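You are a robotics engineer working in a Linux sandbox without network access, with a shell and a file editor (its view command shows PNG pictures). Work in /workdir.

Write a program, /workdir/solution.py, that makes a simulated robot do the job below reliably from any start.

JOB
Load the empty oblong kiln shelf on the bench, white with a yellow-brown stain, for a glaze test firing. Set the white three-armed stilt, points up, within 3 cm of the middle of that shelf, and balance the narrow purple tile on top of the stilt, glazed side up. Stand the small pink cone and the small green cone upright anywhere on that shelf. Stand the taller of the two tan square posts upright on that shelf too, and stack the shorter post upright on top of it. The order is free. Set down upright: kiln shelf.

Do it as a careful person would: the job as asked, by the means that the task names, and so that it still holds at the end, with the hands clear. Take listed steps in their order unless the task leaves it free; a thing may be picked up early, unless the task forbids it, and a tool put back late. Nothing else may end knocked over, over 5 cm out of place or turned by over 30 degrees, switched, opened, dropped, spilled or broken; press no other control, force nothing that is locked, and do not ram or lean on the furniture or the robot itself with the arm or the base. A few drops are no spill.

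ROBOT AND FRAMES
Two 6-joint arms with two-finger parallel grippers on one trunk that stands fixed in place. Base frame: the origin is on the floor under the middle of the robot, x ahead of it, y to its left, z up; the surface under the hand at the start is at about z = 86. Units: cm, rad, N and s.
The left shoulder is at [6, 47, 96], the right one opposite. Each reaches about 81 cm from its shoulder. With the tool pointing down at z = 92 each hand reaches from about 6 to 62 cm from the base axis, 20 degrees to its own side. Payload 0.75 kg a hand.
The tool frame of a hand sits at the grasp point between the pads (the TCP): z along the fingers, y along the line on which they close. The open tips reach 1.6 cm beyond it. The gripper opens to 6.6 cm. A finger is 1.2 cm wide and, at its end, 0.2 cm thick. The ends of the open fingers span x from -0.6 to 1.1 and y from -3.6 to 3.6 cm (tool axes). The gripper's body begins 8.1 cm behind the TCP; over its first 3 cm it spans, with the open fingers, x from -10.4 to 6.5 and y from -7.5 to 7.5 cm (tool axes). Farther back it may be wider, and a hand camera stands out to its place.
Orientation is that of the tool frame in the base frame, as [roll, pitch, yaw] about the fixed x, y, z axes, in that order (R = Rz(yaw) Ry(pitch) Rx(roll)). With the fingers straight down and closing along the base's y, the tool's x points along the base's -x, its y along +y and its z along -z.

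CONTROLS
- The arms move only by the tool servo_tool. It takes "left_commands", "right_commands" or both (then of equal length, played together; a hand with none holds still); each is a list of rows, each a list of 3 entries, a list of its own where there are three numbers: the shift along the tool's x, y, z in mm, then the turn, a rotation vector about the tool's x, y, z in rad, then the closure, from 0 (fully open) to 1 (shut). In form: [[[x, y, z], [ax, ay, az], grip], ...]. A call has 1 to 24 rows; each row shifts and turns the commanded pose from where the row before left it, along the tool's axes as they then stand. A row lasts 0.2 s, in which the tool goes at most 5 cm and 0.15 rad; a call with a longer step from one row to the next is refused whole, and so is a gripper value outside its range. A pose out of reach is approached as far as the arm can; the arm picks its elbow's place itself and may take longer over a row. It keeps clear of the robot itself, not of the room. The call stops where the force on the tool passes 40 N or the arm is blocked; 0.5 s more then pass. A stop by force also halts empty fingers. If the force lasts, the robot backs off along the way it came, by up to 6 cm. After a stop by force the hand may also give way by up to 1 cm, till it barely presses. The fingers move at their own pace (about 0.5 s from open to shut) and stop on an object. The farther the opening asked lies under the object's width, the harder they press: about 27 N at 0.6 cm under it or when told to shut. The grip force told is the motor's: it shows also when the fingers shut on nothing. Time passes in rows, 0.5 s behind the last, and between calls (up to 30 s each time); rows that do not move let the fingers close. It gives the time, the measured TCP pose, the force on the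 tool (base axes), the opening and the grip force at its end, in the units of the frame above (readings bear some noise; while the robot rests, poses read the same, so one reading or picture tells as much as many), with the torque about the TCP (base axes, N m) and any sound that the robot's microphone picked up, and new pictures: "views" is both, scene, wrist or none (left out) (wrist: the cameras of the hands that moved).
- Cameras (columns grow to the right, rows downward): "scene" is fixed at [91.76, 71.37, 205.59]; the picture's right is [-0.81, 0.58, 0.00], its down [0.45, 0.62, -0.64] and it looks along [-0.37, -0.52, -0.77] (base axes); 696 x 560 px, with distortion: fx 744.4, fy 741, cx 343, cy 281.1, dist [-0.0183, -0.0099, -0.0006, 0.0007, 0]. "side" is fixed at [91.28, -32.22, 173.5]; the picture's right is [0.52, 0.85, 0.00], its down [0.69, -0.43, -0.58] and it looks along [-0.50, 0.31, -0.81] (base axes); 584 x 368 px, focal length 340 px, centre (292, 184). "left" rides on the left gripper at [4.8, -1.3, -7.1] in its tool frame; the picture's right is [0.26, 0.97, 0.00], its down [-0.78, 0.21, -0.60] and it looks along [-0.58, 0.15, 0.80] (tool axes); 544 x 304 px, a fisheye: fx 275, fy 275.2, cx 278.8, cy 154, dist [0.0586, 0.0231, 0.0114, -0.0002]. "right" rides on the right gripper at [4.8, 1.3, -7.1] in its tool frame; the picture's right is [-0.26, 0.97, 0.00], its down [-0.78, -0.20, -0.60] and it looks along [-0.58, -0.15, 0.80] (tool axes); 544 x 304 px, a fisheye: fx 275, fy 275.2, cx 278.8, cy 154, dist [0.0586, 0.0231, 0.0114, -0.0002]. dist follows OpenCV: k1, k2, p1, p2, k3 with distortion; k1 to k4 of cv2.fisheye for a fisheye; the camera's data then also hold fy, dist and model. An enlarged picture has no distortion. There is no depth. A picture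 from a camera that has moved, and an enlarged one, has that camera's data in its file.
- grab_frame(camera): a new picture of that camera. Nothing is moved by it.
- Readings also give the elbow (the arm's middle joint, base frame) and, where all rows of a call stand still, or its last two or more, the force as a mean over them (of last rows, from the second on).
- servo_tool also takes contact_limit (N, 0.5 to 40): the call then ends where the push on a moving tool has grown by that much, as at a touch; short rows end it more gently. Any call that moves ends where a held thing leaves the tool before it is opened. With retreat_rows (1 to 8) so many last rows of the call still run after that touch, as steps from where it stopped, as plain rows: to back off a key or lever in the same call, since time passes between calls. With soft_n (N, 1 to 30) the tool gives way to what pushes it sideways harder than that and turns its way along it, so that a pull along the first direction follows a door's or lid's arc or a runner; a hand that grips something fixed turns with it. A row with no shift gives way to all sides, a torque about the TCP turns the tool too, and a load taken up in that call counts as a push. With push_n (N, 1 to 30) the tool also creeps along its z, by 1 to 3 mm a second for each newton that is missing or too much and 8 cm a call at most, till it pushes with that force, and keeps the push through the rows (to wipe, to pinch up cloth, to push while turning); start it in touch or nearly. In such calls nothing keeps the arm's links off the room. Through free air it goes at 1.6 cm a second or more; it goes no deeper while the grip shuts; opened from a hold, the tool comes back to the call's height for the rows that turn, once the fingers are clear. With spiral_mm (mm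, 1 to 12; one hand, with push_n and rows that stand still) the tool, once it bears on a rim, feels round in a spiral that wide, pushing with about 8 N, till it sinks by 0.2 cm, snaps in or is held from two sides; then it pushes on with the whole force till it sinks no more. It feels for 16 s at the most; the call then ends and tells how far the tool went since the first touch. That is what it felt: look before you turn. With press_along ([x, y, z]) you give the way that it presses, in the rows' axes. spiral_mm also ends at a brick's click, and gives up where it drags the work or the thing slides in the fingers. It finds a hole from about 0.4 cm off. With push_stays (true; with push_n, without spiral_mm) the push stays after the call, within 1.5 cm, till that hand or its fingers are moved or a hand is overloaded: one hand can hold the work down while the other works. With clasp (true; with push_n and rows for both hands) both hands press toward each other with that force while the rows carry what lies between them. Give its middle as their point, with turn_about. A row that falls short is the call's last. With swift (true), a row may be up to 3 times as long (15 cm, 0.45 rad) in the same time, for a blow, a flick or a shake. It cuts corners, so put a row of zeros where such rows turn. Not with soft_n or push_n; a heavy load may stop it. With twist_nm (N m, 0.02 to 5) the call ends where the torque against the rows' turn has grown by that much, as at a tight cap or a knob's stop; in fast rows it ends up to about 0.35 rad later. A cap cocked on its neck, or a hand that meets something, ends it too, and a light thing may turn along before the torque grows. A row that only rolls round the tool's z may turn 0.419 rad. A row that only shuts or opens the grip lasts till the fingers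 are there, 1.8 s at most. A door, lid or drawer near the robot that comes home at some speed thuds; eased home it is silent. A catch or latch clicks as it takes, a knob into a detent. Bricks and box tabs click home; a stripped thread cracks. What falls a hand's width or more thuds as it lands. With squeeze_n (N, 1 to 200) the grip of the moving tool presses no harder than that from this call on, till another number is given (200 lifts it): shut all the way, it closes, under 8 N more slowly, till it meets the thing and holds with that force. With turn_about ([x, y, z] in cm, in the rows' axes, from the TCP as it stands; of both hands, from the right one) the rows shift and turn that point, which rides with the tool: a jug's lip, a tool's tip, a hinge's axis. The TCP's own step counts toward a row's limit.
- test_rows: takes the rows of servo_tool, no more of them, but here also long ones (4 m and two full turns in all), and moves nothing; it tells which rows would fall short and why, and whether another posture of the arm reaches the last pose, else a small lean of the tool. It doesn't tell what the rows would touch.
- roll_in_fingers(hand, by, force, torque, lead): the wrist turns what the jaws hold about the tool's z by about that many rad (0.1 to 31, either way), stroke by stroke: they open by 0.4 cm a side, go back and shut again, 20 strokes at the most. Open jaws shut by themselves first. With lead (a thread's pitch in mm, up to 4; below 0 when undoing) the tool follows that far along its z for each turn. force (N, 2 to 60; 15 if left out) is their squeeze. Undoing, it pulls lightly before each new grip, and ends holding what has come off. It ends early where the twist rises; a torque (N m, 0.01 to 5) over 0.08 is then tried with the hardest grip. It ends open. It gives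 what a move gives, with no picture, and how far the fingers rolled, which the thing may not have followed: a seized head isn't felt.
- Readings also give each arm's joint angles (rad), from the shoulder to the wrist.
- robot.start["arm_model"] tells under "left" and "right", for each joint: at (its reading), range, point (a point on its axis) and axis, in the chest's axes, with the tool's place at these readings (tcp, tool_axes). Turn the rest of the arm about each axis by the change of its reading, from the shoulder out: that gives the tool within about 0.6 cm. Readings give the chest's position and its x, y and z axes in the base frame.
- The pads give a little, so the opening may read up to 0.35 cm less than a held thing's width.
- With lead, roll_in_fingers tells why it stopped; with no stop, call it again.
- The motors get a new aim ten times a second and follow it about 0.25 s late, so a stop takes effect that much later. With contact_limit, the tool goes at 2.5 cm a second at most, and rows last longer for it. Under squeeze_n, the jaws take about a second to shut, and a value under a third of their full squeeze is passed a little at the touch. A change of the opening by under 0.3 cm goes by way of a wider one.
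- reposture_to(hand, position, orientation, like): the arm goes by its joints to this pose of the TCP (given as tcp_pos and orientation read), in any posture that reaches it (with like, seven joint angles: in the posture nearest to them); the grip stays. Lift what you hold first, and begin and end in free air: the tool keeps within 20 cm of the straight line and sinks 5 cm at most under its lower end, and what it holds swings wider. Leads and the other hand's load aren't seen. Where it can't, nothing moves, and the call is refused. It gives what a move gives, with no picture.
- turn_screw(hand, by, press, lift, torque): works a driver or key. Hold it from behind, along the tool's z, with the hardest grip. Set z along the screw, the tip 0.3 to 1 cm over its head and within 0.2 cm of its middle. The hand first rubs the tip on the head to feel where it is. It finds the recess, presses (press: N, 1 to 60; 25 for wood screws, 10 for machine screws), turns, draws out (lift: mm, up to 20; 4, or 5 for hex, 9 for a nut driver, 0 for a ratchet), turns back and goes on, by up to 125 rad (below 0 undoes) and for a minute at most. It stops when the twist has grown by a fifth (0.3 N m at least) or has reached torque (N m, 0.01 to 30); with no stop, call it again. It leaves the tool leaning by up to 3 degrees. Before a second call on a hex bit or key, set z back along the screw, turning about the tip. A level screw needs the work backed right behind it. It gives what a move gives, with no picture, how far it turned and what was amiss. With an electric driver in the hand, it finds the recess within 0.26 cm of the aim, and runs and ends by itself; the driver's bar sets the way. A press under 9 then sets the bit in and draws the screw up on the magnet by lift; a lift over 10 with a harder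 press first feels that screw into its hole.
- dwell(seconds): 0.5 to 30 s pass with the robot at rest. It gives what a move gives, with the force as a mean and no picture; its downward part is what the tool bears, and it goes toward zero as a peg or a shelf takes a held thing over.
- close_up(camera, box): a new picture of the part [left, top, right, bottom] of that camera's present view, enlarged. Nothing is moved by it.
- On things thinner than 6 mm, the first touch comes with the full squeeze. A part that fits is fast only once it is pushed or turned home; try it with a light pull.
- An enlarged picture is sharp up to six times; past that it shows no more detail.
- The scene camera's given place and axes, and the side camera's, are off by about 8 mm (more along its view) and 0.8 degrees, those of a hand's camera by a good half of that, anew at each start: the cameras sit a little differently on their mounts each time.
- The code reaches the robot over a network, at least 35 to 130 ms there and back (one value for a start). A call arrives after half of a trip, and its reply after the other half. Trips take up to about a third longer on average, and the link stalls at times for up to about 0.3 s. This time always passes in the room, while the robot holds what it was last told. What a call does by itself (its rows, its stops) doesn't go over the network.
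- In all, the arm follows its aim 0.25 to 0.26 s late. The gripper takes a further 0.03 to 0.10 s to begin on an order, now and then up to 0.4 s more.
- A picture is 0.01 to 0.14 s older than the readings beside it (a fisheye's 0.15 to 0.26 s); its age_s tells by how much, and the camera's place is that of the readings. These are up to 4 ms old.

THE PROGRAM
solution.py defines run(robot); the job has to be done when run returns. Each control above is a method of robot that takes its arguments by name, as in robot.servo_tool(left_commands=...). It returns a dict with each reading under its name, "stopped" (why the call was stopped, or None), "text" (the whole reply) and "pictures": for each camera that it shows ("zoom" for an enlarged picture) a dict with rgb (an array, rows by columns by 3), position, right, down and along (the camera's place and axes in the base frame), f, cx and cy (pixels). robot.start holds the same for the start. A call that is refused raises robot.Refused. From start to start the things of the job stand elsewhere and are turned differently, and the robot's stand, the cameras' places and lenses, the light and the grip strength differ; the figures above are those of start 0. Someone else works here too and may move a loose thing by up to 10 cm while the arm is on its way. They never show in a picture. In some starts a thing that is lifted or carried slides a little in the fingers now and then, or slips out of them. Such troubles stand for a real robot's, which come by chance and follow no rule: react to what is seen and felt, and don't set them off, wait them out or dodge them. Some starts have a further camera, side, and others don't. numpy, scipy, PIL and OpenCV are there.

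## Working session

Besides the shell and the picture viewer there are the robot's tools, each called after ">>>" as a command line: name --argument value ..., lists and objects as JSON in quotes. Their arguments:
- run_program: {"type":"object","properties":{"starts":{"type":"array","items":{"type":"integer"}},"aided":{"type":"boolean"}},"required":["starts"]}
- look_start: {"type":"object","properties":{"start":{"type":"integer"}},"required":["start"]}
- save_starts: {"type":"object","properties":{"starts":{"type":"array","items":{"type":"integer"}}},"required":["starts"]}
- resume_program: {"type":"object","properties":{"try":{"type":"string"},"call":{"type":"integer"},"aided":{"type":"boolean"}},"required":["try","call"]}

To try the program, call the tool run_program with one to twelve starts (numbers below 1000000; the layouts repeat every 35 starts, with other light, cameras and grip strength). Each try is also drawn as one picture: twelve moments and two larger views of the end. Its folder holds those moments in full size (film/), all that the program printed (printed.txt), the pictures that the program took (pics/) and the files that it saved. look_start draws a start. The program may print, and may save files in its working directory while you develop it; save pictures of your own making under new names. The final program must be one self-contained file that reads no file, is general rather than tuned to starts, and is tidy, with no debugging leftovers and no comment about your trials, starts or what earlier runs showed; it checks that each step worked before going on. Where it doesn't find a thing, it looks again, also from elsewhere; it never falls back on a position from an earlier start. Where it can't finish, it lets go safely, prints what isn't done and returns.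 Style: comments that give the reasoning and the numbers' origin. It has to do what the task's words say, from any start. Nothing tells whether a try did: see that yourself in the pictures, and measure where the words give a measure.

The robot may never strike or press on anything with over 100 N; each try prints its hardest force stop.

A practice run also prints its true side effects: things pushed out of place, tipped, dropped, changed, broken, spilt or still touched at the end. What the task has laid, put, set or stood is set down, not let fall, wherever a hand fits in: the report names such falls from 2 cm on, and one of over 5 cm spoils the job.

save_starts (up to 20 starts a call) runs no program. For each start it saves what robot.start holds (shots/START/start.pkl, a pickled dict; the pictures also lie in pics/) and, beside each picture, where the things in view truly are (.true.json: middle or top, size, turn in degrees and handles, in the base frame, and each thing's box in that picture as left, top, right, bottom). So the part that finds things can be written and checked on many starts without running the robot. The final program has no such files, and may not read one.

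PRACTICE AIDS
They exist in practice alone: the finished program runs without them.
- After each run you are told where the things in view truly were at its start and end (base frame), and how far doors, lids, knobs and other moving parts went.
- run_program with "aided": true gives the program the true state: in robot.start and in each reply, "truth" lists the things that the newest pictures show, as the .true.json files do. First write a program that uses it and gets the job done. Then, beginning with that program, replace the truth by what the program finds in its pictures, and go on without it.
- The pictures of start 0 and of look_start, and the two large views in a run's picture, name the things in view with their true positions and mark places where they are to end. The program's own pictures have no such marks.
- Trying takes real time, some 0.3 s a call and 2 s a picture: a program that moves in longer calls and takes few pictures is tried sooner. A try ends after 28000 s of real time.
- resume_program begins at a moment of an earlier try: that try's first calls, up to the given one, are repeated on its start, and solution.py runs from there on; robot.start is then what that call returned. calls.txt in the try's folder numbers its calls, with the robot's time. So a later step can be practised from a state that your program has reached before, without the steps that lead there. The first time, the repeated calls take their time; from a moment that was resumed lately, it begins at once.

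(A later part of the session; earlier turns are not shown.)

```bash
cd /workdir && cat dev/p8_world.py dev/dbg.py
```

```text
# ---------------------------------------------------------------------------
# What is known of the bench
# ---------------------------------------------------------------------------

SUPPORT = {"tile": "stilt", "short post": "tall post"}
# The stilt's points are 4.85 cm apart, too far for the 1.9 cm tile, which therefore lies across the
# hub between them: square to one arm and 0.55 cm toward it, which leaves 0.6 cm to the nearest points.
SEATS = {"tile": np.array([flat_pose(0, 0, ARM_TOP + 0.12, k * 120 * DEG) @ flat_pose(0.55, 0, 0, np.pi / 2)
                           for k in range(3)]),
         "short post": flat_pose(0, 0, SHAPES["tall post"].height, 0)[None]}
# A right fit scores 0.75 to 1, or down to 0.4 in poor light, and a fit to anything else rarely above 0.55.
GONE, STILL_THERE, FOUND = 0.35, 0.55, 0.68


class World:
    """The poses of the shelf and the things, kept up to date from the cameras."""

    def __init__(self, robot):
        self.robot = robot
        self.shelf = self.scene_frame = self.wood_map = self.coat_map = self.clutter = None
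        # A lost thing keeps its last pose, so that the arms still keep clear of that place.
        self.things, self.lost = {}, set()

    def knows(self, name):
        return name in self.things and name not in self.lost

    def solids(self, *without):
        return [(SHAPES[name], frame) for name, frame in self.things.items() if name not in without]

    def on_shelf(self, points, margin=0.0):
        return (np.abs(apply(inverse(self.shelf), points)[..., :2]) < SHELF_HALF - margin).all(-1)

    def ground(self, points):
        """The height of the shelf or the bench under the points."""
        return np.where(self.on_shelf(points), SHELF_Z, BENCH_Z)

    def at_rest(self, name, frame):
        """How a thing that is free in about that pose will stand or lie on what is under it."""
        rest = max([UPRIGHT] + FALLEN[name], key=lambda each: each[2, :3] @ frame[2, :3] + 0.1 * each[2, 2])
        x, y, _ = middle = apply(frame, SHAPES[name].core.mean(0) * (rest is not UPRIGHT))
        z = self.ground(middle)
        if self.knows(SUPPORT.get(name)):
            seat = (self.things[SUPPORT[name]] @ SEATS[name][0])[:3, 3]
            z = seat[2] if np.linalg.norm((middle - seat)[:2]) < 2 and middle[2] > seat[2] - 0.7 else z
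        turn = frame @ inverse(rest)
        return flat_pose(x, y, z, np.arctan2(turn[1, 0] - turn[0, 1], turn[0, 0] + turn[1, 1])) @ rest

    def places(self, name, middle, radius=13):
        """Points round the middle at which the thing could stand; it may have been moved by 10 cm."""
        x, y = np.round(middle[:2])
        grid = plane_grid(max(x - radius, 18), x + radius, y - radius, y + radius, BENCH_Z, 0.5).reshape(-1, 3)
        grid[:, 2] = self.ground(grid)
        if self.knows(SUPPORT.get(name)):
            x, y, z = (self.things[SUPPORT[name]] @ SEATS[name][0])[:3, 3]
            grid = np.vstack([grid, plane_grid(x - 2.5, x + 2.6, y - 2.5, y + 2.6, z, 0.5).reshape(-1, 3)])
        return grid[np.linalg.norm(grid[:, :2] - middle[:2], axis=1) < radius]

    def set_tone(self, view):
        """Sets the wood's tone in this view, from the wood and the shelf's coat that it shows."""
        wood = self.wood_map.points[::10, ::10][self.wood_map.known[::10, ::10]]
        coat = apply(self.shelf, self.coat_map.points[::10, ::10].reshape(-1, 3))
        points = np.vstack([wood, coat])
        pixels = view.project(points)
        values = tones(sample(view.smooth, pixels[None])[0])
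        values[len(wood):] -= [0.34, -0.125, -0.16]
        away = np.linalg.norm(points - view.frame[:3, 3], axis=1)
        seen = view.shows(pixels) & ((points - view.frame[:3, 3]) @ view.frame[:3, 2] > 2)
        near = seen & (away < away[seen].min(initial=1e3) + 30)
        view.wood = np.median(values[near], 0) if near.any() else tones(np.median(view.rgb, (0, 1)))

    def scene(self, middle=None, radius=14):
        """The scene camera's picture, or its close-up round a point; None if that is out of view."""
        if middle is None:
            view = View(self.robot.grab_frame(camera="scene")["pictures"]["scene"])
        else:
            whole = View(self.robot.start["pictures"]["scene"])
            whole.frame = self.scene_frame
            centre, half = whole.project(middle), int(radius * whole.pixels_per_cm(middle))
            if not whole.shows(centre):
                return None
            corner = np.clip(centre - half, 0, whole.size - 2 * half).astype(int)
            reply = self.robot.close_up(camera="scene", box=[*corner.tolist(), *(corner + 2 * half).tolist()])
            view = View(reply["pictures"]["zoom"])
        view.frame = self.scene_frame
        self.set_tone(view)
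        return view

    def sharp_scene(self):
        """The scene camera's whole view at three times its plain sharpness."""
        whole = View(self.robot.grab_frame(camera="scene")["pictures"]["scene"])
        size = (whole.size * 0.345).astype(int)
        corners = [((whole.size - size) * share).astype(int) for share in itertools.product((0, 0.5, 1), repeat=2)]
        return stitch(whole, [View(self.robot.close_up(
            camera="scene", box=[*corner.tolist(), *(corner + size).tolist()])["pictures"]["zoom"])
            for corner in corners])

    def map_bench(self):
        """Finds the shelf and the things, and maps the markings of bench and shelf."""
        view = self.sharp_scene()
        rough = find_shelf(view)
        if rough is None:
            raise Trouble("the shelf is not in sight")
        self.shelf, share = fit_shelf(view, rough, level=True)
        if share < 0.4:
            raise Trouble("the shelf's border does not show")
        self.scene_frame, view.wood = view.frame, wood_tone(view)
        self.search_everywhere(view)
        free = view.usable & ~self.covered(view)
        bench, wood = free & ~grow(silhouette(view, SHAPES["shelf"], self.shelf), 4), bare_wood(view)
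        # Nothing else lies on the shelf, on the things, or before the bench's edge at x = 23.5.
        clear = view.shows(view.project(Clutter.GRID), view.usable & (wood | ~bench))
        self.clutter = Clutter(clear | self.on_shelf(Clutter.GRID, -1) | (Clutter.GRID[..., 0] < 27))
        self.wood_map = PlaneMap(view, np.eye(4), (24, 100, -80, 80), BENCH_Z, bench & wood)
        self.coat_map = PlaneMap(view, self.shelf, (-23.8, 23.8, -11.7, 11.7), SHELF_HEIGHT, free)

    def covered(self, view):
        mask = np.zeros(view.usable.shape, np.uint8)
        for shape, frame in self.solids():
            silhouette(view, shape, frame, mask)
        return grow(mask, 4)

    def look(self, arm, held=None):
        """A view from the hand. Where the maps tell its place, that corrects the arm's calibration."""
        view = arm.picture()
        believed, usable = view.frame, view.usable
        if held is not None:
            view.usable = usable & ~grow(silhouette(view, SHAPES[held.name], arm.tool() @ inverse(held.grasp.tool)), 8)
        # Before the first sighting the camera may be 5 cm and 7 degrees off, later hardly at all.
        spread = np.array([2, 2, 1, 0.05, 0.05, 0.05]) * [1, 0.6, 0.4, 0.2][min(len(arm.sightings), 3)]
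        covariance = locate_camera(view, [
            (self.wood_map, np.eye(4), lambda v: v.usable & ~self.covered(v)
             & ~grow(silhouette(v, SHAPES["shelf"], self.shelf), 4)),
            (self.coat_map, self.shelf, lambda v: v.usable & ~self.covered(v))], self.shelf, self.solids(), spread)
        if covariance is not None and arm.mount is not None:
            # The camera's uncertain turn also shifts the tool, which lies some way before it.
            tool = view.frame @ inverse(arm.mount)
            lever = np.eye(6)
            lever[:3, 3:] = np.cross(np.eye(3), tool[:3, 3] - view.frame[:3, 3]).T
            arm.calibrate(tool, lever @ covariance @ lever.T)
            believed = arm.tool() @ arm.mount
        view.frame = believed
        self.set_tone(view)
        view.usable = usable
        return view

    def note(self, name, frame):
        self.things[name] = frame
        self.lost.discard(name)

    def search(self, view, name, places, rests, carried=()):
        """Looks for a thing at those places, lying in one of those ways; tells whether it is there."""
        others = self.solids(name, *self.lost) + list(carried)
        fits = []
        for rest in rests:
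            fits += [fit_thing(view, name, guess, others) for guess in guesses(view, name, rest, places, 5)]
            if any(fit.quality > 0.9 and fit.share > 0.7 for fit in fits):
                break
        for fit in sorted((fit for fit in fits if fit.share > 0.4), key=lambda fit: -fit.quality)[:2]:
            fit = best_fit(view, name, fit.frame, others)
            middle = apply(fit.frame, SHAPES[name].core).mean(0)
            taken = any(shape.distance(apply(inverse(other), middle)) < 0.2 for shape, other in others)
            if fit.quality > FOUND and fit.share > 0.4 and not taken:
                self.note(name, self.foot_first(name, fit.frame))
                return True
        return False

    def foot_first(self, name, frame):
        """A post's ends look alike. One that has fallen over has its foot at the end where it stood."""
        if "post" not in name or name not in self.things or frame[2, 2] > 0.5:
            return frame
        reverse = frame @ pose(rot([np.pi, 0, 0]), SHAPES[name].height * UP)
        return min(frame, reverse, key=lambda each: np.linalg.norm((each - self.things[name])[:2, 3]))

    def search_everywhere(self, view):
        """For what is missing: first in the strip before the shelves, and the tall things first, which
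        may hide others."""
        for anywhere, name in itertools.product((False, True), ("tall post", "short post", *THINGS[:4])):
            if not self.knows(name):
                places = self.places(name, np.array([40, 0]), 75)
                self.search(view, name, places[anywhere | (places[:, 0] < 52) & (places[:, 2] == BENCH_Z)], [UPRIGHT])

    def refresh(self, view, name, finest=0.0, carried=()):
        """Checks a thing, and looks round for it if it is not in its place. Tells whether it was seen.

        Its pose is corrected, unless by less than `finest` cm, which a distant camera can't judge.
        """
        known, others = self.things[name], self.solids(name, *self.lost) + list(carried)
        fit, settled = best_fit(view, name, known, others), self.at_rest(name, known)
        if displacement(name, settled, known) > 0.05:
            fit = better(fit, [best_fit(view, name, settled, others)], 0.0)
        if fit.share > 0.3 and fit.quality > (STILL_THERE if self.knows(name) else FOUND):
            self.note(name, fit.frame if displacement(name, fit.frame, known) >= finest else known)
            return True
        if fit.share <= 0.3 and self.knows(name):
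            return False
        if fit.quality < GONE:
            self.lost.add(name)
        return self.search(view, name, self.places(name, known[:3, 3]), [UPRIGHT] + FALLEN[name], carried)

    def loaded(self, name):
        """Whether this thing carries the one that belongs on it."""
        return any(self.knows(load) and np.linalg.norm((self.things[load] - self.things[name])[:2, 3]) < 2.5
                   and (self.things[load] - self.things[name])[2, 3] > 0.6
                   for load in SUPPORT if SUPPORT[load] == name)

    def done(self, name):
        """Whether a thing stands where the job wants it."""
        if not self.knows(name) or self.things[name][2, 2] < np.cos(5 * DEG):
            return False
        place = self.things[name][:3, 3]
        if name in SUPPORT:
            support = SUPPORT[name]
            return (self.done(support) and self.loaded(support)
                    and np.linalg.norm((place - self.things[support][:3, 3])[:2]) < 1.2)
        if name == "stilt":
            # The middle of its outline is 0.6 cm off its hub, and that too must be within the 3 cm.
            return np.linalg.norm((place - self.shelf[:3, 3])[:2]) < 2.2
        return self.on_shelf(place, 2.2) and abs(place[2] - SHELF_Z) < 0.5

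    def survey(self):
        """Checks everything with the scene camera, close up where the plain picture leaves a doubt."""
        view = self.scene()
        self.follow_shelf(view)
        for name in sorted(self.things, key=lambda name: -self.things[name][2, 3]):
            known = self.things[name]
            fit = fit_thing(view, name, known, self.solids(name, *self.lost))
            sure = fit.quality > 0.8 and displacement(name, fit.frame, known) < 0.6
            if not (self.knows(name) and (sure or self.loaded(name))):
                near = self.scene(known[:3, 3] + 2 * UP)
                if near is not None:
                    self.refresh(near, name, 0.4)
        self.search_everywhere(view)

    def follow_shelf(self, view):
        """If the shelf has been pushed, moves it, and what is on it, to its new place."""
        frame, share = fit_shelf(view, self.shelf, self.solids())
        rough = find_shelf(view) if share < 0.5 else None
        if rough is not None:
            # The search knows no difference between the shelf's two ends; the map does.
            flipped = abs(wrap(yaw_of(rough) - yaw_of(self.shelf))) > np.pi / 2
            frame, share = fit_shelf(view, rough @ flat_pose(0, 0, 0, np.pi * flipped), self.solids())
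        if share >= 0.5 and displacement("shelf", frame, self.shelf) > 0.5:
            for name, thing in list(self.things.items()):
                if self.on_shelf(thing[:3, 3]):
                    self.things[name] = frame @ inverse(self.shelf) @ thing
            self.shelf = frame


def displacement(name, frame, other):
    """The farthest that any corner of the thing lies from its place in the other pose."""
    corners = SHAPES[name].corners
    return np.linalg.norm(apply(frame, corners) - apply(other, corners), axis=1).max()




# ======== development logging (not part of the final program) ========
import pickle, time, traceback, os
_LOG = open('log.txt', 'w'); _T0 = time.time(); _S = dict(t=0.0, truth={}, n=0, calls=0, pics=0, job=None)
_NAMES = {'kiln stilt': 'stilt', 'liner tile': 'tile', 'firing cone': 'pink cone', 'guard cone': 'green cone', 'kiln post': 'tall post', 'short kiln post': 'short post', 'half kiln shelf': 'shelf'}
np.set_printoptions(precision=2, suppress=True, linewidth=200)
def log(*a):
    print('%6.1f' % _S['t'], *a, file=_LOG, flush=True)
class _Spy:
    def __init__(self, robot): self.r = robot; self.start = robot.start; self.Refused = robot.Refused; self.see(robot.start)
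    def see(self, r):
        _S['t'] = r.get('time_s', _S['t'])
        for t in r.get('truth') or []:
            if t['name'] in _NAMES and 'centre' in t:
                n = _NAMES[t['name']]; c = np.array(t.get('centre', t.get('top'))); old = _S['truth'].get(n)
                if old is None or np.abs(c - old[0]).max() > 0.15 or abs(t.get('yaw', 0) - old[1]) > 2:
                    log('      TRUTH', n, c, 'y%s t%s' % (t.get('yaw'), t.get('tilt')), 'foot', t['foot_top_z'][0])
                    _S['truth'][n] = (c, t.get('yaw', 0))
    def __getattr__(self, k):
        def f(**kw):
            r = getattr(self.r, k)(**kw); _S['calls'] += 1; _S['pics'] += len(r.get('pictures') or {}); self.see(r)
            if r.get('stopped') or 'out of reach' in r['text'] or 'sound' in r['text'].lower():
                log('  CALL', _S['calls'], k, r.get('stopped'), '|', ' | '.join(l for l in r['text'].split('\n') if not l.startswith(('left_', 'right_', 'chest', 'time', 'left joints', 'right joints')))[:500])
            return r
        return f
def _wrap(obj, name, after):
    old = getattr(obj, name) if not isinstance(obj, dict) else obj[name]
    def new(*a, **k):
        t = time.process_time(); r = old(*a, **k); after(r, time.process_time() - t, *a, **k); return r
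    if isinstance(obj, dict): obj[name] = new
    else: setattr(obj, name, new)
def _draw(view, shape, frame, im, col):
    p = view.project(apply(frame, shape.points[shape.visible(apply(inverse(frame), view.frame[:3, 3]))]))
    for q in p.clip(-1e4, 1e4): cv2.circle(im, (int(q[0] * 8), int(q[1] * 8)), 6, col, -1, cv2.LINE_AA, 3)
def _keep(view, tag):
    job = _S['job']; _S['n'] += 1
    d = dict(rgb=cv2.imencode('.png', view.rgb.clip(0, 255).astype(np.uint8))[1], usable=np.packbits(view.usable), frame=view.frame, focal=view.focal, centre=view.centre, lens=view.lens, dist=view.dist, wood=view.wood,
             things=dict(job.world.things), shelf=job.world.shelf, tag=tag, call=_S['calls'],
             held=None if job.held is None else (job.held.name, job.in_hand(), job.held.arm.tool()))
    pickle.dump(d, open('v%03d.pkl' % _S['n'], 'wb')); return 'v%03d' % _S['n']
def _pp(f): return '(%.2f %.2f %.2f y%.0f%s)' % (*f[:3, 3], yaw_of(f) / DEG, '' if f[2, 2] > 0.9999 else ' t%.1f' % (np.arccos(min(f[2, 2], 1)) / DEG))
_oc = Arm.calibrate
def _cal(self, tool, cov):
    d = difference(tool, self.tool()); _oc(self, tool, cov)
    _S['cal'] = 'was off %s %s deg sd %.2f' % (d[:3], d[3:] / DEG, np.sqrt(np.trace(cov[:3, :3])))
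Arm.calibrate = _cal
_wrap(World, 'look', lambda v, t, w, arm, *a: log('  look', arm.name, _keep(v, 'look'), 'c%d' % _S['calls'], _S.pop('cal', 'NOT LOCATED'), '' if arm.mount is not None else 'NO MOUNT'))
_wrap(World, 'scene', lambda v, t, w, *a: v is not None and log('  scene', _keep(v, 'scene'), 'c%d' % _S['calls'], *a))
_wrap(World, 'map_bench', lambda r, t, w: log('map %.0fs' % t, 'shelf', _pp(w.shelf), *[n + _pp(f) for n, f in w.things.items()]))
_wrap(World, 'search', lambda r, t, w, v, n, *a: log('   search', n, r and _pp(w.things[n]), '%.1fs' % t))
_ofit = fit_thing
def fit_thing(view, name, frame, *a, **k):
    r = _ofit(view, name, frame, *a, **k)
    if k.get('reaches') == (): _S['unmoved'] = r[1]
    else: _S['fit'] = max(_S.get('fit', (0, 0)), (r[1], r[2]))
    return r
_obf = best_fit
def best_fit(*a):
    r = _obf(*a); _S.setdefault('bf', r); return r
_ochk = World.refresh
def _chk(self, view, name, *a, **k):
    old = self.things[name]; _S.pop('bf', None); r = _ochk(self, view, name, *a, **k); new = self.things[name]; d = difference(new, old)
    if r or _S['bf'].share > 0.3: log('   check', name, r, 'q%.2f s%.2f' % _S['bf'][1:], d[:3], d[3:] / DEG, 'LOST' * (name in self.lost))
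    return r
World.refresh = _chk
_owh = Job.refit_held
def _wh(self, view):
    _S.pop('fit', None); old = self.held.grasp.tool; _owh(self, view); new = self.held.grasp.tool; P = pose(np.eye(3), PINCH)
    d = difference(inverse(P) @ inverse(new) @ old @ P, np.eye(4))
    log('   in hand q%.2f s%.2f' % _S['fit'], 'u%.2f' % _S['unmoved'], d[:3], d[3:] / DEG, 'gap', self.held.arm.gap, _pp(self.in_hand()))
Job.refit_held = _wh
_wrap(Job, 'watch', lambda *a: _S.pop('fit', None))
_omv = Arm.move
def _mv(self, tool, *a, **k):
    c = _S['calls']; _S['first'] = None; _omv(self, tool, *a, **k)
    log('  move', self.name, apply(tool, PINCH), 'first', _S.get('first'), 'miss', self.miss(tool), '%.1f deg' % (np.linalg.norm(difference(tool, self.tool())[3:]) / DEG), 'calls', _S['calls'] - c, 'lead', (self.lead * 1000).round())
Arm.move = _mv
_ofo = Arm.follow
def _fo(self, path, speed, rest=0):
    _ofo(self, path, speed, rest)
    if 8 < speed < 15: log('  follow', self.name, speed, 'miss', self.miss(self.tool(path[-1])), 'q', self.q)
    else: _S['first'] = self.miss(self.tool(path[-1]))
Arm.follow = _fo
_wrap(Arm, 'open_to', lambda r, t, arm, g: log('  gap', g, '->', arm.gap, 'c%d' % _S['calls']))
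_wrap(globals(), 'plan_thing', lambda p, t, w, arms, n, *m: log('PLAN' if n in w.things else ' replan', n, '%.1f' % p.cost, '%.0fs' % t, *([] if p.goal is None else [p.arm.name, n in w.things and _pp(w.things[n]), '->', _pp(p.goal), 'lean %.0f' % (np.arcsin(-p.grasp.tool[2, 0]) / DEG), 'at', apply(p.grasp.tool, PINCH), 'c%d' % _S['calls']])))
_wrap(Job, 'hunt', lambda r, t, j, n: log('HUNTED', n, j.world.knows(n)))
_wrap(Arm, 'get_in_step', lambda r, t, a: log('  sync', a.name, 'c%d' % _S['calls'], ((a.chain.backward(a.told) - a.q) * 1000).round()))
_oinit = Job.__init__
def _init(self, robot): _S['job'] = self; _oinit(self, robot)
Job.__init__ = _init
_otr = Trouble.__init__
def _tr(self, *a): log('TROUBLE', *a, 'c%d' % _S['calls']); _otr(self, *a)
Trouble.__init__ = _tr
_S['joints'] = []
_opl = Arm.play
def _pl(self, postures, rest):
    q0 = self.q.copy(); _opl(self, postures, rest)
    _S['joints'].append(dict(arm=self.name, aim=self.chain.backward(self.told), q=self.q.copy(), q0=q0, goal=np.array(postures[-1]), way=self.way.copy(), lead=self.lead.copy(), rest=rest, n=len(postures), load=self.load, held=_S['job'].held and _S['job'].held.name, z=apply(self.tool(), PINCH)[2], t=_S['t']))
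Arm.play = _pl
_run = run
def run(robot):
    try: _run(_Spy(robot))
    except Exception:
        log(traceback.format_exc()); print(traceback.format_exc()[-700:])
    w = _S['job'].world; pickle.dump(_S['joints'], open('joints.pkl', 'wb'))
    if w.shelf is not None: log('END shelf', _pp(w.shelf), *[n + _pp(f) for n, f in w.things.items()])
    print('sim %.0f real %.0f cpu %.0f calls %d pics %d' % (_S['t'], time.time() - _T0, time.process_time(), _S['calls'], _S['pics']))
```

```bash
cd /workdir && cat dev/p9_plan.py
```

```text
# ---------------------------------------------------------------------------
# Planning. Every choice has a cost, about 1 for a mild drawback and infinite for what can't be done.
# ---------------------------------------------------------------------------

Grasp = namedtuple("Grasp", "tool width")                   # the tool's pose in the thing's frame
Plan = namedtuple("Plan", "cost arm name grasp goal")
# How the fingers lean against a thing's own vertical; the steep ones serve for one that has fallen over.
LEANS = np.array([-35, -25, -12, 0, 10, 20, 28, 35, 41, 46, 50]) * DEG
STEEP_LEANS = np.array([-115, -100, -85, -70, -60, -52, -44, 56, 65, 75, 90, 105, 120]) * DEG
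# How far each finger stands off the thing on the way in, and after letting go.
ROOM_TO_PICK, ROOM_TO_LEAVE = 0.8, 0.45
BENCH_SOLID = Shape([box(-50, 150, -150, 150, -20, 0)], spacing=50)
SHELF_SOLID = Shape([box(-25, 25, -12.5, 12.5, 0, SHELF_HEIGHT)], spacing=0.6)
# How high things are carried: the hand strays by 0.3 cm, and a thing may slide down in it by 1.4 cm.
# Other things, which a touch would upset, are passed higher still.
LIFT, EXTRA_LIFT = 1.8, 1.2


@functools.cache
def grasps(name):
    """The ways to hold an upright thing: tool poses in its frame, widths and costs."""
    if name == "stilt":
        # By an arm. Holding it far out puts the hub beyond the fingers, which adds reach.
        holds = [(*rot([0, 0, k * 120 * DEG])[:2, 0] * r, 0.3, k * 120 * DEG + turn, 1.2, cost)
                 for k in range(3) for r, cost in ((2.1, 0), (2.7, 0.2)) for turn in (0, np.pi)]
    elif name == "tile":
        # Off the middle, the fingers miss the stilt's points, but the tile's weight twists them.
        holds = [(x, 0, 0.3, turn, 1.9, (x / 4) ** 2) for x in np.arange(-4.8, 4.9, 1.2) for turn in (0, np.pi)]
    elif "cone" in name:
        # By the plate, as the spike would snap.
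        holds = [(0, 0, 0.2, k * np.pi / 2, 3.4 if k % 2 else 2.6, 0.2 * (k % 2)) for k in range(4)]
    else:
        # Not below the centre of mass, so that the post hangs straight, with a good length to slide.
        shape = SHAPES[name]
        holds = [(0, 0, max(shape.height / 2, shape.height - 4), k * np.pi / 2, 2 * shape.corners[:, 0].max(), 0) for k in range(4)]
    tools, widths, costs = [], [], []
    for (x, y, z, heading, width, cost), lean in itertools.product(holds, [*LEANS, *STEEP_LEANS] if FALLEN[name] else LEANS):
        # Leaning lowers one end of the fingertips' edges.
        pinch, turn = [x, y, max(z, 0.2 + 0.48 * min(abs(np.sin(lean)), 0.77))], tool_turn(heading, lean)
        tools.append(pose(turn, pinch - turn @ PINCH))
        widths.append(round(width, 1))
        costs.append(cost)
    return np.array(tools), np.array(widths), np.array(costs)


def opening(width, room):
    return round(min(width + 2 * room, OPEN), 1)


def withdrawn(name, frames, tools):
    """The tool drawn off the thing, half back along the fingers and half upward, till it is well above."""
    top = (frames[..., 2, :3] @ SHAPES[name].corners.T).max(-1) + frames[..., 2, 3]
    way = UP - tools[..., :3, 2]
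    rise = np.maximum(top + 2.5 - (tools[..., :3, :3] @ PINCH + tools[..., :3, 3])[..., 2], 5.5)
    return poses(tools[..., :3, :3], tools[..., :3, 3] + way * (rise / way[..., 2])[..., None])


def posture_cost(arm, q):
    """Keeps off the joints' ends, off a straight wrist, where the rolls swing wildly, and off a straight
    elbow: below 0.7 rad its friction reads as a force of 40 N and stops the arm."""
    waist, shoulder, elbow, forearm, wrist, roll = np.moveaxis(q, -1, 0)
    inside = ((q > arm.chain.limits[:, 0] + 0.1) & (q < arm.chain.limits[:, 1] - 0.1)).all(-1)
    fine = inside & (np.abs(waist) < 2) & (elbow > 0.68) & (elbow < 2.8) & (np.abs(forearm) < 2.2) & (wrist > 0.25)
    cost = (np.interp(elbow, [0.68, 0.8, 1.15], [7, 1.5, 0]) + np.interp(wrist, [0.25, 0.6], [1.5, 0])
            + 0.3 * forearm ** 2 + 0.1 * roll ** 2)
    # Where something has gone wrong once, another posture is likelier to do.
    cost += 3 * sum(np.abs(q - mishap).max(-1) < 0.15 for mishap in arm.mishaps)
    return np.where(fine, cost, np.inf)


def pose_cost(arm, tools):
    """The cost of picking or putting with the tool so. Leaning too far, a camera housing meets the bench."""
    lean = np.arctan2(-tools[..., 2, 0], -tools[..., 2, 2])
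    fine = (lean > -46 * DEG) & (lean < 57 * DEG) & (np.abs(tools[..., 2, 1]) < 0.4)
    costs = np.full(lean.shape, np.inf)
    costs[fine] = 0.5 * ((lean[fine] - 0.1) / 0.6) ** 2 + posture_cost(arm, arm.posture(tools[fine]))
    return costs


def gap_between(shape, frames, solids):
    """For each of the shape's poses, roughly the least distance to the solids, up to 4 cm."""
    gaps = np.full(len(frames), 4.0)
    for other, frame in solids:
        relative = inverse(frame) @ frames
        turn, place = relative[:, :3, :3], relative[:, None, :3, 3]
        near = shape.distance((other.middle - place) @ turn)[:, 0] < other.radius + gaps
        if near.any():
            turn, place = turn[near], place[near]
            gaps[near] = np.min([gaps[near], other.distance(shape.skin @ turn.transpose(0, 2, 1) + place).min(1),
                                 shape.distance((other.skin - place) @ turn).min(1)], 0)
    return gaps


def room(arm, tools, gap, solids, own=3):
    """For each pose of the tool, the least distance of hand and forearm to the solids and the arm itself."""
    hand = hand_shape(gap)
    gaps = gap_between(hand, tools, solids)
    _, elbow, wrist = arm.chain.forward(arm.posture(tools) + arm.offsets)
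    shoulder = np.broadcast_to(arm.chain.shoulder, elbow.shape)

    def along(a, b, last=1.0):
        return apply(arm.base, a[:, None] + np.linspace(0, last, 9)[:, None] * (b - a)[:, None])

    forearm = along(elbow, wrist)
    for shape, frame in solids:
        gaps = np.minimum(gaps, shape.distance(apply(inverse(frame), forearm)).min(1) - 3.2)
    # The arm's own parts as rows of balls: the foot, the upper arm and the forearm short of the wrist.
    # Their places are exactly known, so room there counts `own` times as much.
    for balls, radius in ((along(shoulder - 12 * UP, shoulder), 7.5), (along(shoulder, elbow), 4.5),
                          (along(elbow, wrist, 0.64), 2.2)):
        local = (balls - tools[:, None, :3, 3]) @ tools[:, :3, :3]
        gaps = np.minimum(gaps, own * (hand.distance(local).min(1) - radius))
    return gaps


def tightness(gaps):
    return np.where(gaps > 0.3, np.interp(gaps, [0.3, 0.8, 2.5], [3, 1, 0]), np.inf)


def grounds(world):
    return [(BENCH_SOLID, flat_pose(0, 0, BENCH_Z, 0)), (SHELF_SOLID, world.shelf)]


def clutter(world):
    return [(world.clutter, np.eye(4))]


def access_cost(world, arm, name, frames, tools, gap):
    """The cost of the hand's way between holding the thing in each pose and being drawn off it."""
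    # Fingertips that hold a thing very low may touch the ground with it.
    spare = 0.0 if name in world.things else 0.35
    away = withdrawn(name, frames, tools)
    cost = np.where(np.isfinite(posture_cost(arm, arm.posture(away))), 0.0, np.inf)
    for share in (0, 0.2, 0.5, 1):
        some = np.isfinite(cost)
        stage = tools[some] + share * (away[some] - tools[some])
        cost[some] = np.maximum(cost[some], tightness(room(arm, stage, gap, world.solids(name))))
        if share in (0, 1):
            cost[some] += np.where(gap_between(hand_shape(gap), stage, grounds(world)) > -spare, 0, np.inf)
            # What passes for clutter may be only a stain or a shadow, so it does not rule a way out.
            cost[some] += 3 * (gap_between(hand_shape(gap), stage, clutter(world)) < 0.5)
    return cost


def pick_costs(world, arm, name):
    """What each grasp costs where the thing now is."""
    tools, widths, costs = grasps(name)
    frame = world.things[name]
    costs = costs + pose_cost(arm, frame @ tools)
    for width in np.unique(widths):
        some = np.isfinite(costs) & (widths == width)
        if some.any():
            costs[some] += access_cost(world, arm, name, frame, frame @ tools[some],
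                                       opening(width, ROOM_TO_PICK))
    return costs


def on_support(name, goal):
    return name in SUPPORT and goal[2, 3] > SHELF_Z + 0.5 and goal[2, 2] > 0.9


def hover_height(name, goal):
    """How high over its goal a thing arrives."""
    return LIFT + EXTRA_LIFT * on_support(name, goal)


def reach_costs(arm, goals, tools):
    """The cost of the arm's posture for each goal (rows) and grasp (columns)."""
    placed = goals[:, None] @ tools
    placed[..., 2, 3] += 1.0
    return pose_cost(arm, placed)


def all_turns(name, frames, costs):
    """The poses with all their look-alikes, which differ in where a given hold puts the hand."""
    count = SHAPES[name].symmetry
    alike = poses(turns(2, np.arange(count) * 2 * np.pi / count), np.zeros(3))
    return (frames[:, None] @ alike).reshape(-1, 4, 4), np.repeat(costs, count)


def spread_out(world, name, points, yaws):
    """Poses at those points that leave room round the thing, and the cost of their crowding."""
    nearest = np.full(len(points), 20.0)
    for shape, frame in world.solids(name):
        nearest = np.minimum(nearest, np.linalg.norm(points[:, None, :2] - apply(frame, shape.skin)[:, :2], axis=-1).min(1))
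    free = nearest - np.linalg.norm(SHAPES[name].corners[:, :2], axis=1).max()
    frames = poses(turns(2, yaws), points[free > 1.5, None]).reshape(-1, 4, 4)
    return frames, np.repeat(np.interp(free[free > 1.5], [1.5, 4, 9], [3, 1, 0]), len(yaws))


def goals_for(world, name):
    """The poses in which a thing may end, and their costs."""
    if name in SUPPORT:
        frames = world.things[SUPPORT[name]] @ SEATS[name]
        return frames, np.zeros(len(frames))
    yaws = np.arange(0, 360 / SHAPES[name].symmetry, 15) * DEG
    if name == "stilt":
        # Up to 1.6 of the 3 cm allowed may be spent on reach; the rest is left for errors.
        spots = np.vstack([[0, 0, SHELF_HEIGHT], ring(0.8, SHELF_HEIGHT, 8), ring(1.6, SHELF_HEIGHT, 12)])
        frames, costs = spread_out(world, name, apply(world.shelf, spots), yaws)
        return frames, costs + 0.6 * ((frames[:, :2, 3] - world.shelf[:2, 3]) ** 2).sum(1)
    # Well inside the rim, and outside the circle that the tile may sweep round the middle.
    spots = plane_grid(-21, 21.1, -8.75, 8.8, SHELF_HEIGHT, 1.75).reshape(-1, 3)
    frames, costs = spread_out(world, name, apply(world.shelf, spots[np.abs(spots[:, 0]) > 12]), yaws)
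    local = np.abs(apply(inverse(world.shelf), frames[:, :3, 3]))
    costs += np.interp((SHELF_HALF - local[:, :2]).min(1), [3.5, 5.5], [0.5, 0])
    return frames, costs + np.interp(local[:, 0], [12, 16], [1, 0])


def follow_up_costs(world, arms, name, goals):
    """For each goal of the stilt or the tall post, the cost of then setting its load on it."""
    load = next((load for load in SUPPORT if SUPPORT[load] == name), None)
    if load is None:
        return np.zeros(len(goals))
    (tools, widths, plain), (seats, _) = grasps(load), all_turns(load, SEATS[load], 0)
    fit = tightness(gap_between(hand_shape(opening(widths[0], ROOM_TO_LEAVE)), (seats[:, None] @ tools).reshape(-1, 4, 4),
                                [(SHAPES[name], UPRIGHT)])).reshape(len(seats), -1)
    best = np.full(len(goals), 30.0)
    for arm in arms:
        # A grasp that can't be had now can still be had by setting the load down on the way.
        costs = np.minimum(pick_costs(world, arm, load), plain + 6) if world.knows(load) else plain
        for seat, tight in zip(seats, fit):
            some = np.isfinite(tight + costs)
            best = np.minimum(best, (reach_costs(arm, goals @ seat, tools[some]) + (tight + costs)[some]).min(1))
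    return best - best.min()


def level_routes(start, end):
    """The thing's poses, about 1.5 cm or 8 degrees apart, along the straight way and along bows beside it."""
    a, b = start[:3, 3], end[:3, 3]
    length = np.linalg.norm((b - a)[:2])
    across = np.cross(UP, b - a) / (length + 1e-6)
    turn = wrap(yaw_of(end @ inverse(start)))
    bows = [(0, 0)] + list(itertools.product((-8, 8, -16, 16), (0, -0.7, 0.7))) * int(length > 8)
    # The roll joint may allow only the long way round.
    for total in (turn, turn - 2 * np.pi * np.sign(turn)):
        tilt = rotvec(rot([0, 0, -total]) @ end[:3, :3] @ start[:3, :3].T)
        share = np.linspace(0, 1, int(max(length / 1.3, np.hypot(total, np.linalg.norm(tilt)) / 0.14)) + 3)
        turned = turns(2, total * share) @ Rotation.from_rotvec(np.outer(share, tilt)).as_matrix() @ start[:3, :3]
        for width, skew in bows:
            aside = width * (np.sin(np.pi * share) + skew / 2 * np.sin(2 * np.pi * share))
            yield poses(turned, a + np.outer(share, b - a) + np.outer(aside, across))


def drivable(arm, q):
    """Whether the arm can go along those postures without stretching more than at their ends."""
    return (q[:, 2].min() > min(q[[0, -1], 2].min(), 0.8) - 0.04 and q[:, 4].min() > 0.2
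            and np.abs(np.diff(q, axis=0)).max() < 0.5
            and ((q > arm.chain.limits[:, 0] + 0.06) & (q < arm.chain.limits[:, 1] - 0.06)).all())


def margins(frames, end_gaps, margin):
    """The room that a path must keep: the margin, or less near its ends, which are as tight as they are.

    The gaps have a row for each end and a column for each kind of obstacle.
    """
    away = np.linalg.norm(frames[:, None, :2, 3] - frames[[0, -1], :2, 3], axis=-1, keepdims=True)
    return np.minimum((end_gaps - 0.15 + 0.08 * away).min(1), margin)


def carry_path(world, arm, name, grasp, start, goal):
    """The postures that carry a lifted thing to just over its goal, and what that way costs.

    It keeps as low as all else allows, so that a thing that slips has little way to fall.
    """
    end, shape = shifted(goal, hover_height(name, goal) * UP), SHAPES[name]
    solids = world.solids(name) + grounds(world)

    def gaps(frames):
        tools, sagged = frames @ grasp.tool, poses(frames[:, :3, :3], frames[:, :3, 3] - EXTRA_LIFT * UP)
        known = [gap_between(shape, frames, solids), gap_between(shape, sagged, world.solids(name)),
                 room(arm, tools, grasp.width, solids)]
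        # The clutter's height has a centimetre to spare in it.
        raised = poses(frames[:, :3, :3], frames[:, :3, 3] + 1.0 * UP)
        unknown = [gap_between(shape, raised, clutter(world)),
                   gap_between(hand_shape(grasp.width), raised @ grasp.tool, clutter(world))]
        return np.c_[np.min(known, 0), np.min(unknown, 0)]

    end_gaps, best = gaps(np.array([start, end])), (None, np.inf)
    for frames in level_routes(start, end):
        run = np.r_[0, np.cumsum(np.linalg.norm(np.diff(frames[:, :2, 3], axis=0), axis=1))]
        detour = 0.04 * (run[-1] - np.linalg.norm((end - start)[:2, 3]))
        if detour > best[1] - 0.3 or not drivable(arm, arm.posture(frames @ grasp.tool)):
            continue
        need, blocked = margins(frames, end_gaps, LIFT - 0.15), np.ones(len(frames), bool)
        for height in BENCH_Z + LIFT + np.array([0, 1.2, 2.2, 3.4, 4.6, 6, 7.5, 9.6, 11.5, 13.6, 16, 19, 23]):
            if blocked.any():
                frames[blocked, 2, 3] = height
                blocked[blocked] = (gaps(frames[blocked]) < need[blocked]).any(1)
        # Steps in height become steep ramps, and the ends are joined straight up and down.
        frames[[0, -1], 2, 3] = start[2, 3], end[2, 3]
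        frames[:, 2, 3] = (frames[:, 2, 3] - 2 * np.abs(run - run[:, None])).max(1)
        frames = np.concatenate([np.linspace(start, frames[0], 4), frames[1:-1], np.linspace(frames[-1], end, 4)])
        q = arm.posture(frames @ grasp.tool)
        over = (frames[:, 2, 3] - SHELF_Z - LIFT).clip(0)
        cost = detour + 0.012 * over.sum() + 0.15 * max(over.max() - over[[0, -1]].max(), 0)
        if not blocked.any() and cost < best[1] and drivable(arm, q):
            best = (q, cost)
    return best


def best_put(world, arm, name, start, holds, goals):
    """The cheapest plan to take a lifted thing from the start to one of the goals with one of the holds."""
    (tools, widths, hold_costs), (frames, goal_costs) = holds, all_turns(name, *goals)
    usable = np.isfinite(hold_costs)
    tools, widths, hold_costs = tools[usable], widths[usable], hold_costs[usable]
    way = np.linalg.norm(frames[:, :3, 3] - start[:3, 3], axis=1)
    costs = (goal_costs + 0.03 * way)[:, None] + hold_costs + reach_costs(arm, frames, tools)
    order = np.argsort(costs, axis=None)[:min(np.isfinite(costs).sum(), 1500)]
    best, tried = Plan(np.inf, arm, name, None, None), np.zeros(len(tools))
    # Collisions are dear to test, so the choices are tested in batches, the cheapest first.
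    for first in range(0, len(order), 150):
        goal, hold = np.unravel_index(order[first:first + 150], costs.shape)
        total = costs[goal, hold]
        if total[0] > best.cost - 0.5:
            break
        for width in np.unique(widths[hold]):
            some = widths[hold] == width
            total[some] += access_cost(world, arm, name, frames[goal[some]], frames[goal[some]] @ tools[hold[some]],
                                       opening(width, ROOM_TO_LEAVE))
        for i in np.argsort(total):
            # A hold that has been tried twice would do little better with another goal.
            if total[i] < best.cost - 0.5 and tried[hold[i]] < max(2, 8 // len(tools)) and tried.sum() < 12:
                tried[hold[i]] += 1
                grasp = Grasp(tools[hold[i]], widths[hold[i]])
                cost = total[i] + carry_path(world, arm, name, grasp, start, frames[goal[i]])[1]
                if cost < best.cost:
                    best = Plan(cost, arm, name, grasp, frames[goal[i]])
    return best


def plan_move(world, arms, name, goals):
    """The cheapest plan for a thing that is yet to be picked up."""
    tools, widths, _ = grasps(name)
    start = shifted(world.things[name], LIFT * UP)
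    return min((best_put(world, arm, name, start, (tools, widths, pick_costs(world, arm, name)), goals)
                for arm in arms), key=lambda plan: plan.cost)


def final_goals(world, arms, name, start):
    frames, costs = goals_for(world, name)
    if "cone" in name and start[2, 2] < 0.5:
        # The hand can't turn a fallen cone all the way up. Let go on an edge of its plate and leaning
        # by 30 degrees, half of what would tip it, the cone rights itself.
        tilts = np.array([lying(SHAPES[name], (0.58 * x, 0.58 * y, -1)) for x, y in ((1, 0), (-1, 0), (0, 1), (0, -1))])
        return (frames[::5, None] @ tilts).reshape(-1, 4, 4), np.repeat(costs[::5], 4)
    return frames, costs + follow_up_costs(world, arms, name, frames)


def spare_goals(world, name, start):
    """Poses on free bench before the shelves, where a thing can wait for another grasp.

    One that has fallen over may also stay on its side, and only be turned.
    """
    size = SHAPES[name].radius
    points = plane_grid(25.5 + size / 2, 50 - size, -48, 48, BENCH_Z, 4).reshape(-1, 3)
    points = points[(world.clutter.distance(points) > size + 2) & ~world.on_shelf(points, -size - 2)]
    frames, costs = spread_out(world, name, points, np.arange(0, 360 / SHAPES[name].symmetry, 30) * DEG)
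    if start[2, 2] < 0.5 and FALLEN[name]:
        flat, crowding = spread_out(world, name, points, np.arange(0, 360, 45) * DEG)
        rest = max(FALLEN[name], key=lambda frame: frame[2, :3] @ start[2, :3])
        frames, costs = np.concatenate([frames, flat @ rest]), np.r_[costs, crowding + 3]
    return frames, costs


def relay_goals(world, arms, name, start, goals):
    """The spare poses, each with the cost of going on from there to one of the goals."""
    frames, costs = spare_goals(world, name, start)
    (tools, _, plain), (ends, end_costs) = grasps(name), all_turns(name, *goals)
    onward = np.full(len(frames), np.inf)
    for arm in arms:
        finish = (reach_costs(arm, ends, tools) + end_costs[:, None]).min(0) + plain
        some = np.argsort(finish)[:30]
        onward = np.minimum(onward, (reach_costs(arm, frames, tools[some]) + finish[some]).min(1))
    return frames, costs + onward


def plan_thing(world, arms, name, start, move):
    """A plan that takes the thing to its goal or, if that is much dearer, to a place on the way.

    `move` gives the cheapest plan for some goals.
    """
    if name in SUPPORT and not world.done(SUPPORT[name]):
        return move(spare_goals(world, name, start))
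    goals = final_goals(world, arms, name, start)
    plan = move(goals)
    if plan.cost > 8 and len(goals[0]):
        relay = move(relay_goals(world, arms, name, start, goals))
        if relay.cost < plan.cost:
            later = copy.copy(world)
            later.things = {**world.things, name: relay.goal}
            if plan_move(later, arms, name, goals).cost + 4 < plan.cost:
                return relay
    return plan


def between(first, last):
    return np.linspace(first, last, int(np.abs(last - first).max() / 0.04) + 2)


def ways_up(arm, q):
    """Ways to raise the hand from a posture, the plainest first."""
    tool = arm.tool(q)
    # Swinging the shoulder back works from any posture, but it also moves the hand outward.
    ways = [q[None]] + [between(q, q - angle * np.eye(6)[1]) for angle in (0.12, 0.25, 0.45)]
    for way, length in itertools.product((UP - tool[:3, 2], UP, -tool[:3, 2]), (7, 14)):
        line = arm.posture(np.linspace(tool, shifted(tool, length * way / np.linalg.norm(way)), 10))
        ways += [line] * bool(drivable(arm, line))
    return ways


def free_path(world, arm, goal):
    """Postures, leg by leg, that take the empty hand to the goal posture; None if all ways are shut."""
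    solids = world.solids() + grounds(world) + clutter(world)
    outs, ins = ways_up(arm, arm.q), ways_up(arm, goal)
    # A way that lacks some of the 3 cm of room, or a little near a tight end, is the last resort.
    best = (0.55, None)
    for first, last in sorted(itertools.product(range(len(outs)), range(len(ins))), key=sum):
        legs = [outs[first], between(outs[first][-1], ins[last][-1]), ins[last][::-1]]
        tools = arm.tool(np.concatenate(legs))
        gaps = room(arm, tools, round(arm.gap, 1), solids, own=10)[:, None]
        need = margins(tools, gaps[[0, -1]], 3.0)
        lack = ((need - gaps) / np.maximum(need, 0.5)).max()
        if lack < best[0]:
            best = (lack, [leg for leg in legs if len(leg) > 1])
        if lack <= 0:
            break
    return best[1]


def viewpoint(world, arms, point, earlier):
    """The arm and posture that best see the point, from another side than the earlier cameras' places."""
    turn = tool_turn(np.arange(0, 360, 30)[:, None] * DEG, np.array([0, 20, 40]) * DEG).reshape(-1, 3, 3)
    # A point here in the tool frame shows between the open fingers, 24 cm from the camera.
    tools = poses(turn, point - turn @ [-5, 0, 15])
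    best = (np.inf, None, None)
    for arm in arms:
        q, eyes = arm.posture(tools), (tools @ arm.given_mount)[:, :3, 3]
        cost = posture_cost(arm, q) + tightness(room(arm, tools, OPEN, world.solids() + grounds(world)) - 1.5)
        cost += 5 * np.array([hidden_by(world.solids(*world.lost), eye, point[None] + UP)[0] for eye in eyes])
        cost += 0.2 * (eyes[:, 2].max() - eyes[:, 2])
        for other in earlier:
            cost += 3 * (np.linalg.norm(eyes - other, axis=1) < 15)
        if cost.min() < best[0]:
            best = (cost.min(), arm, q[cost.argmin()])
    return best[1:]
```

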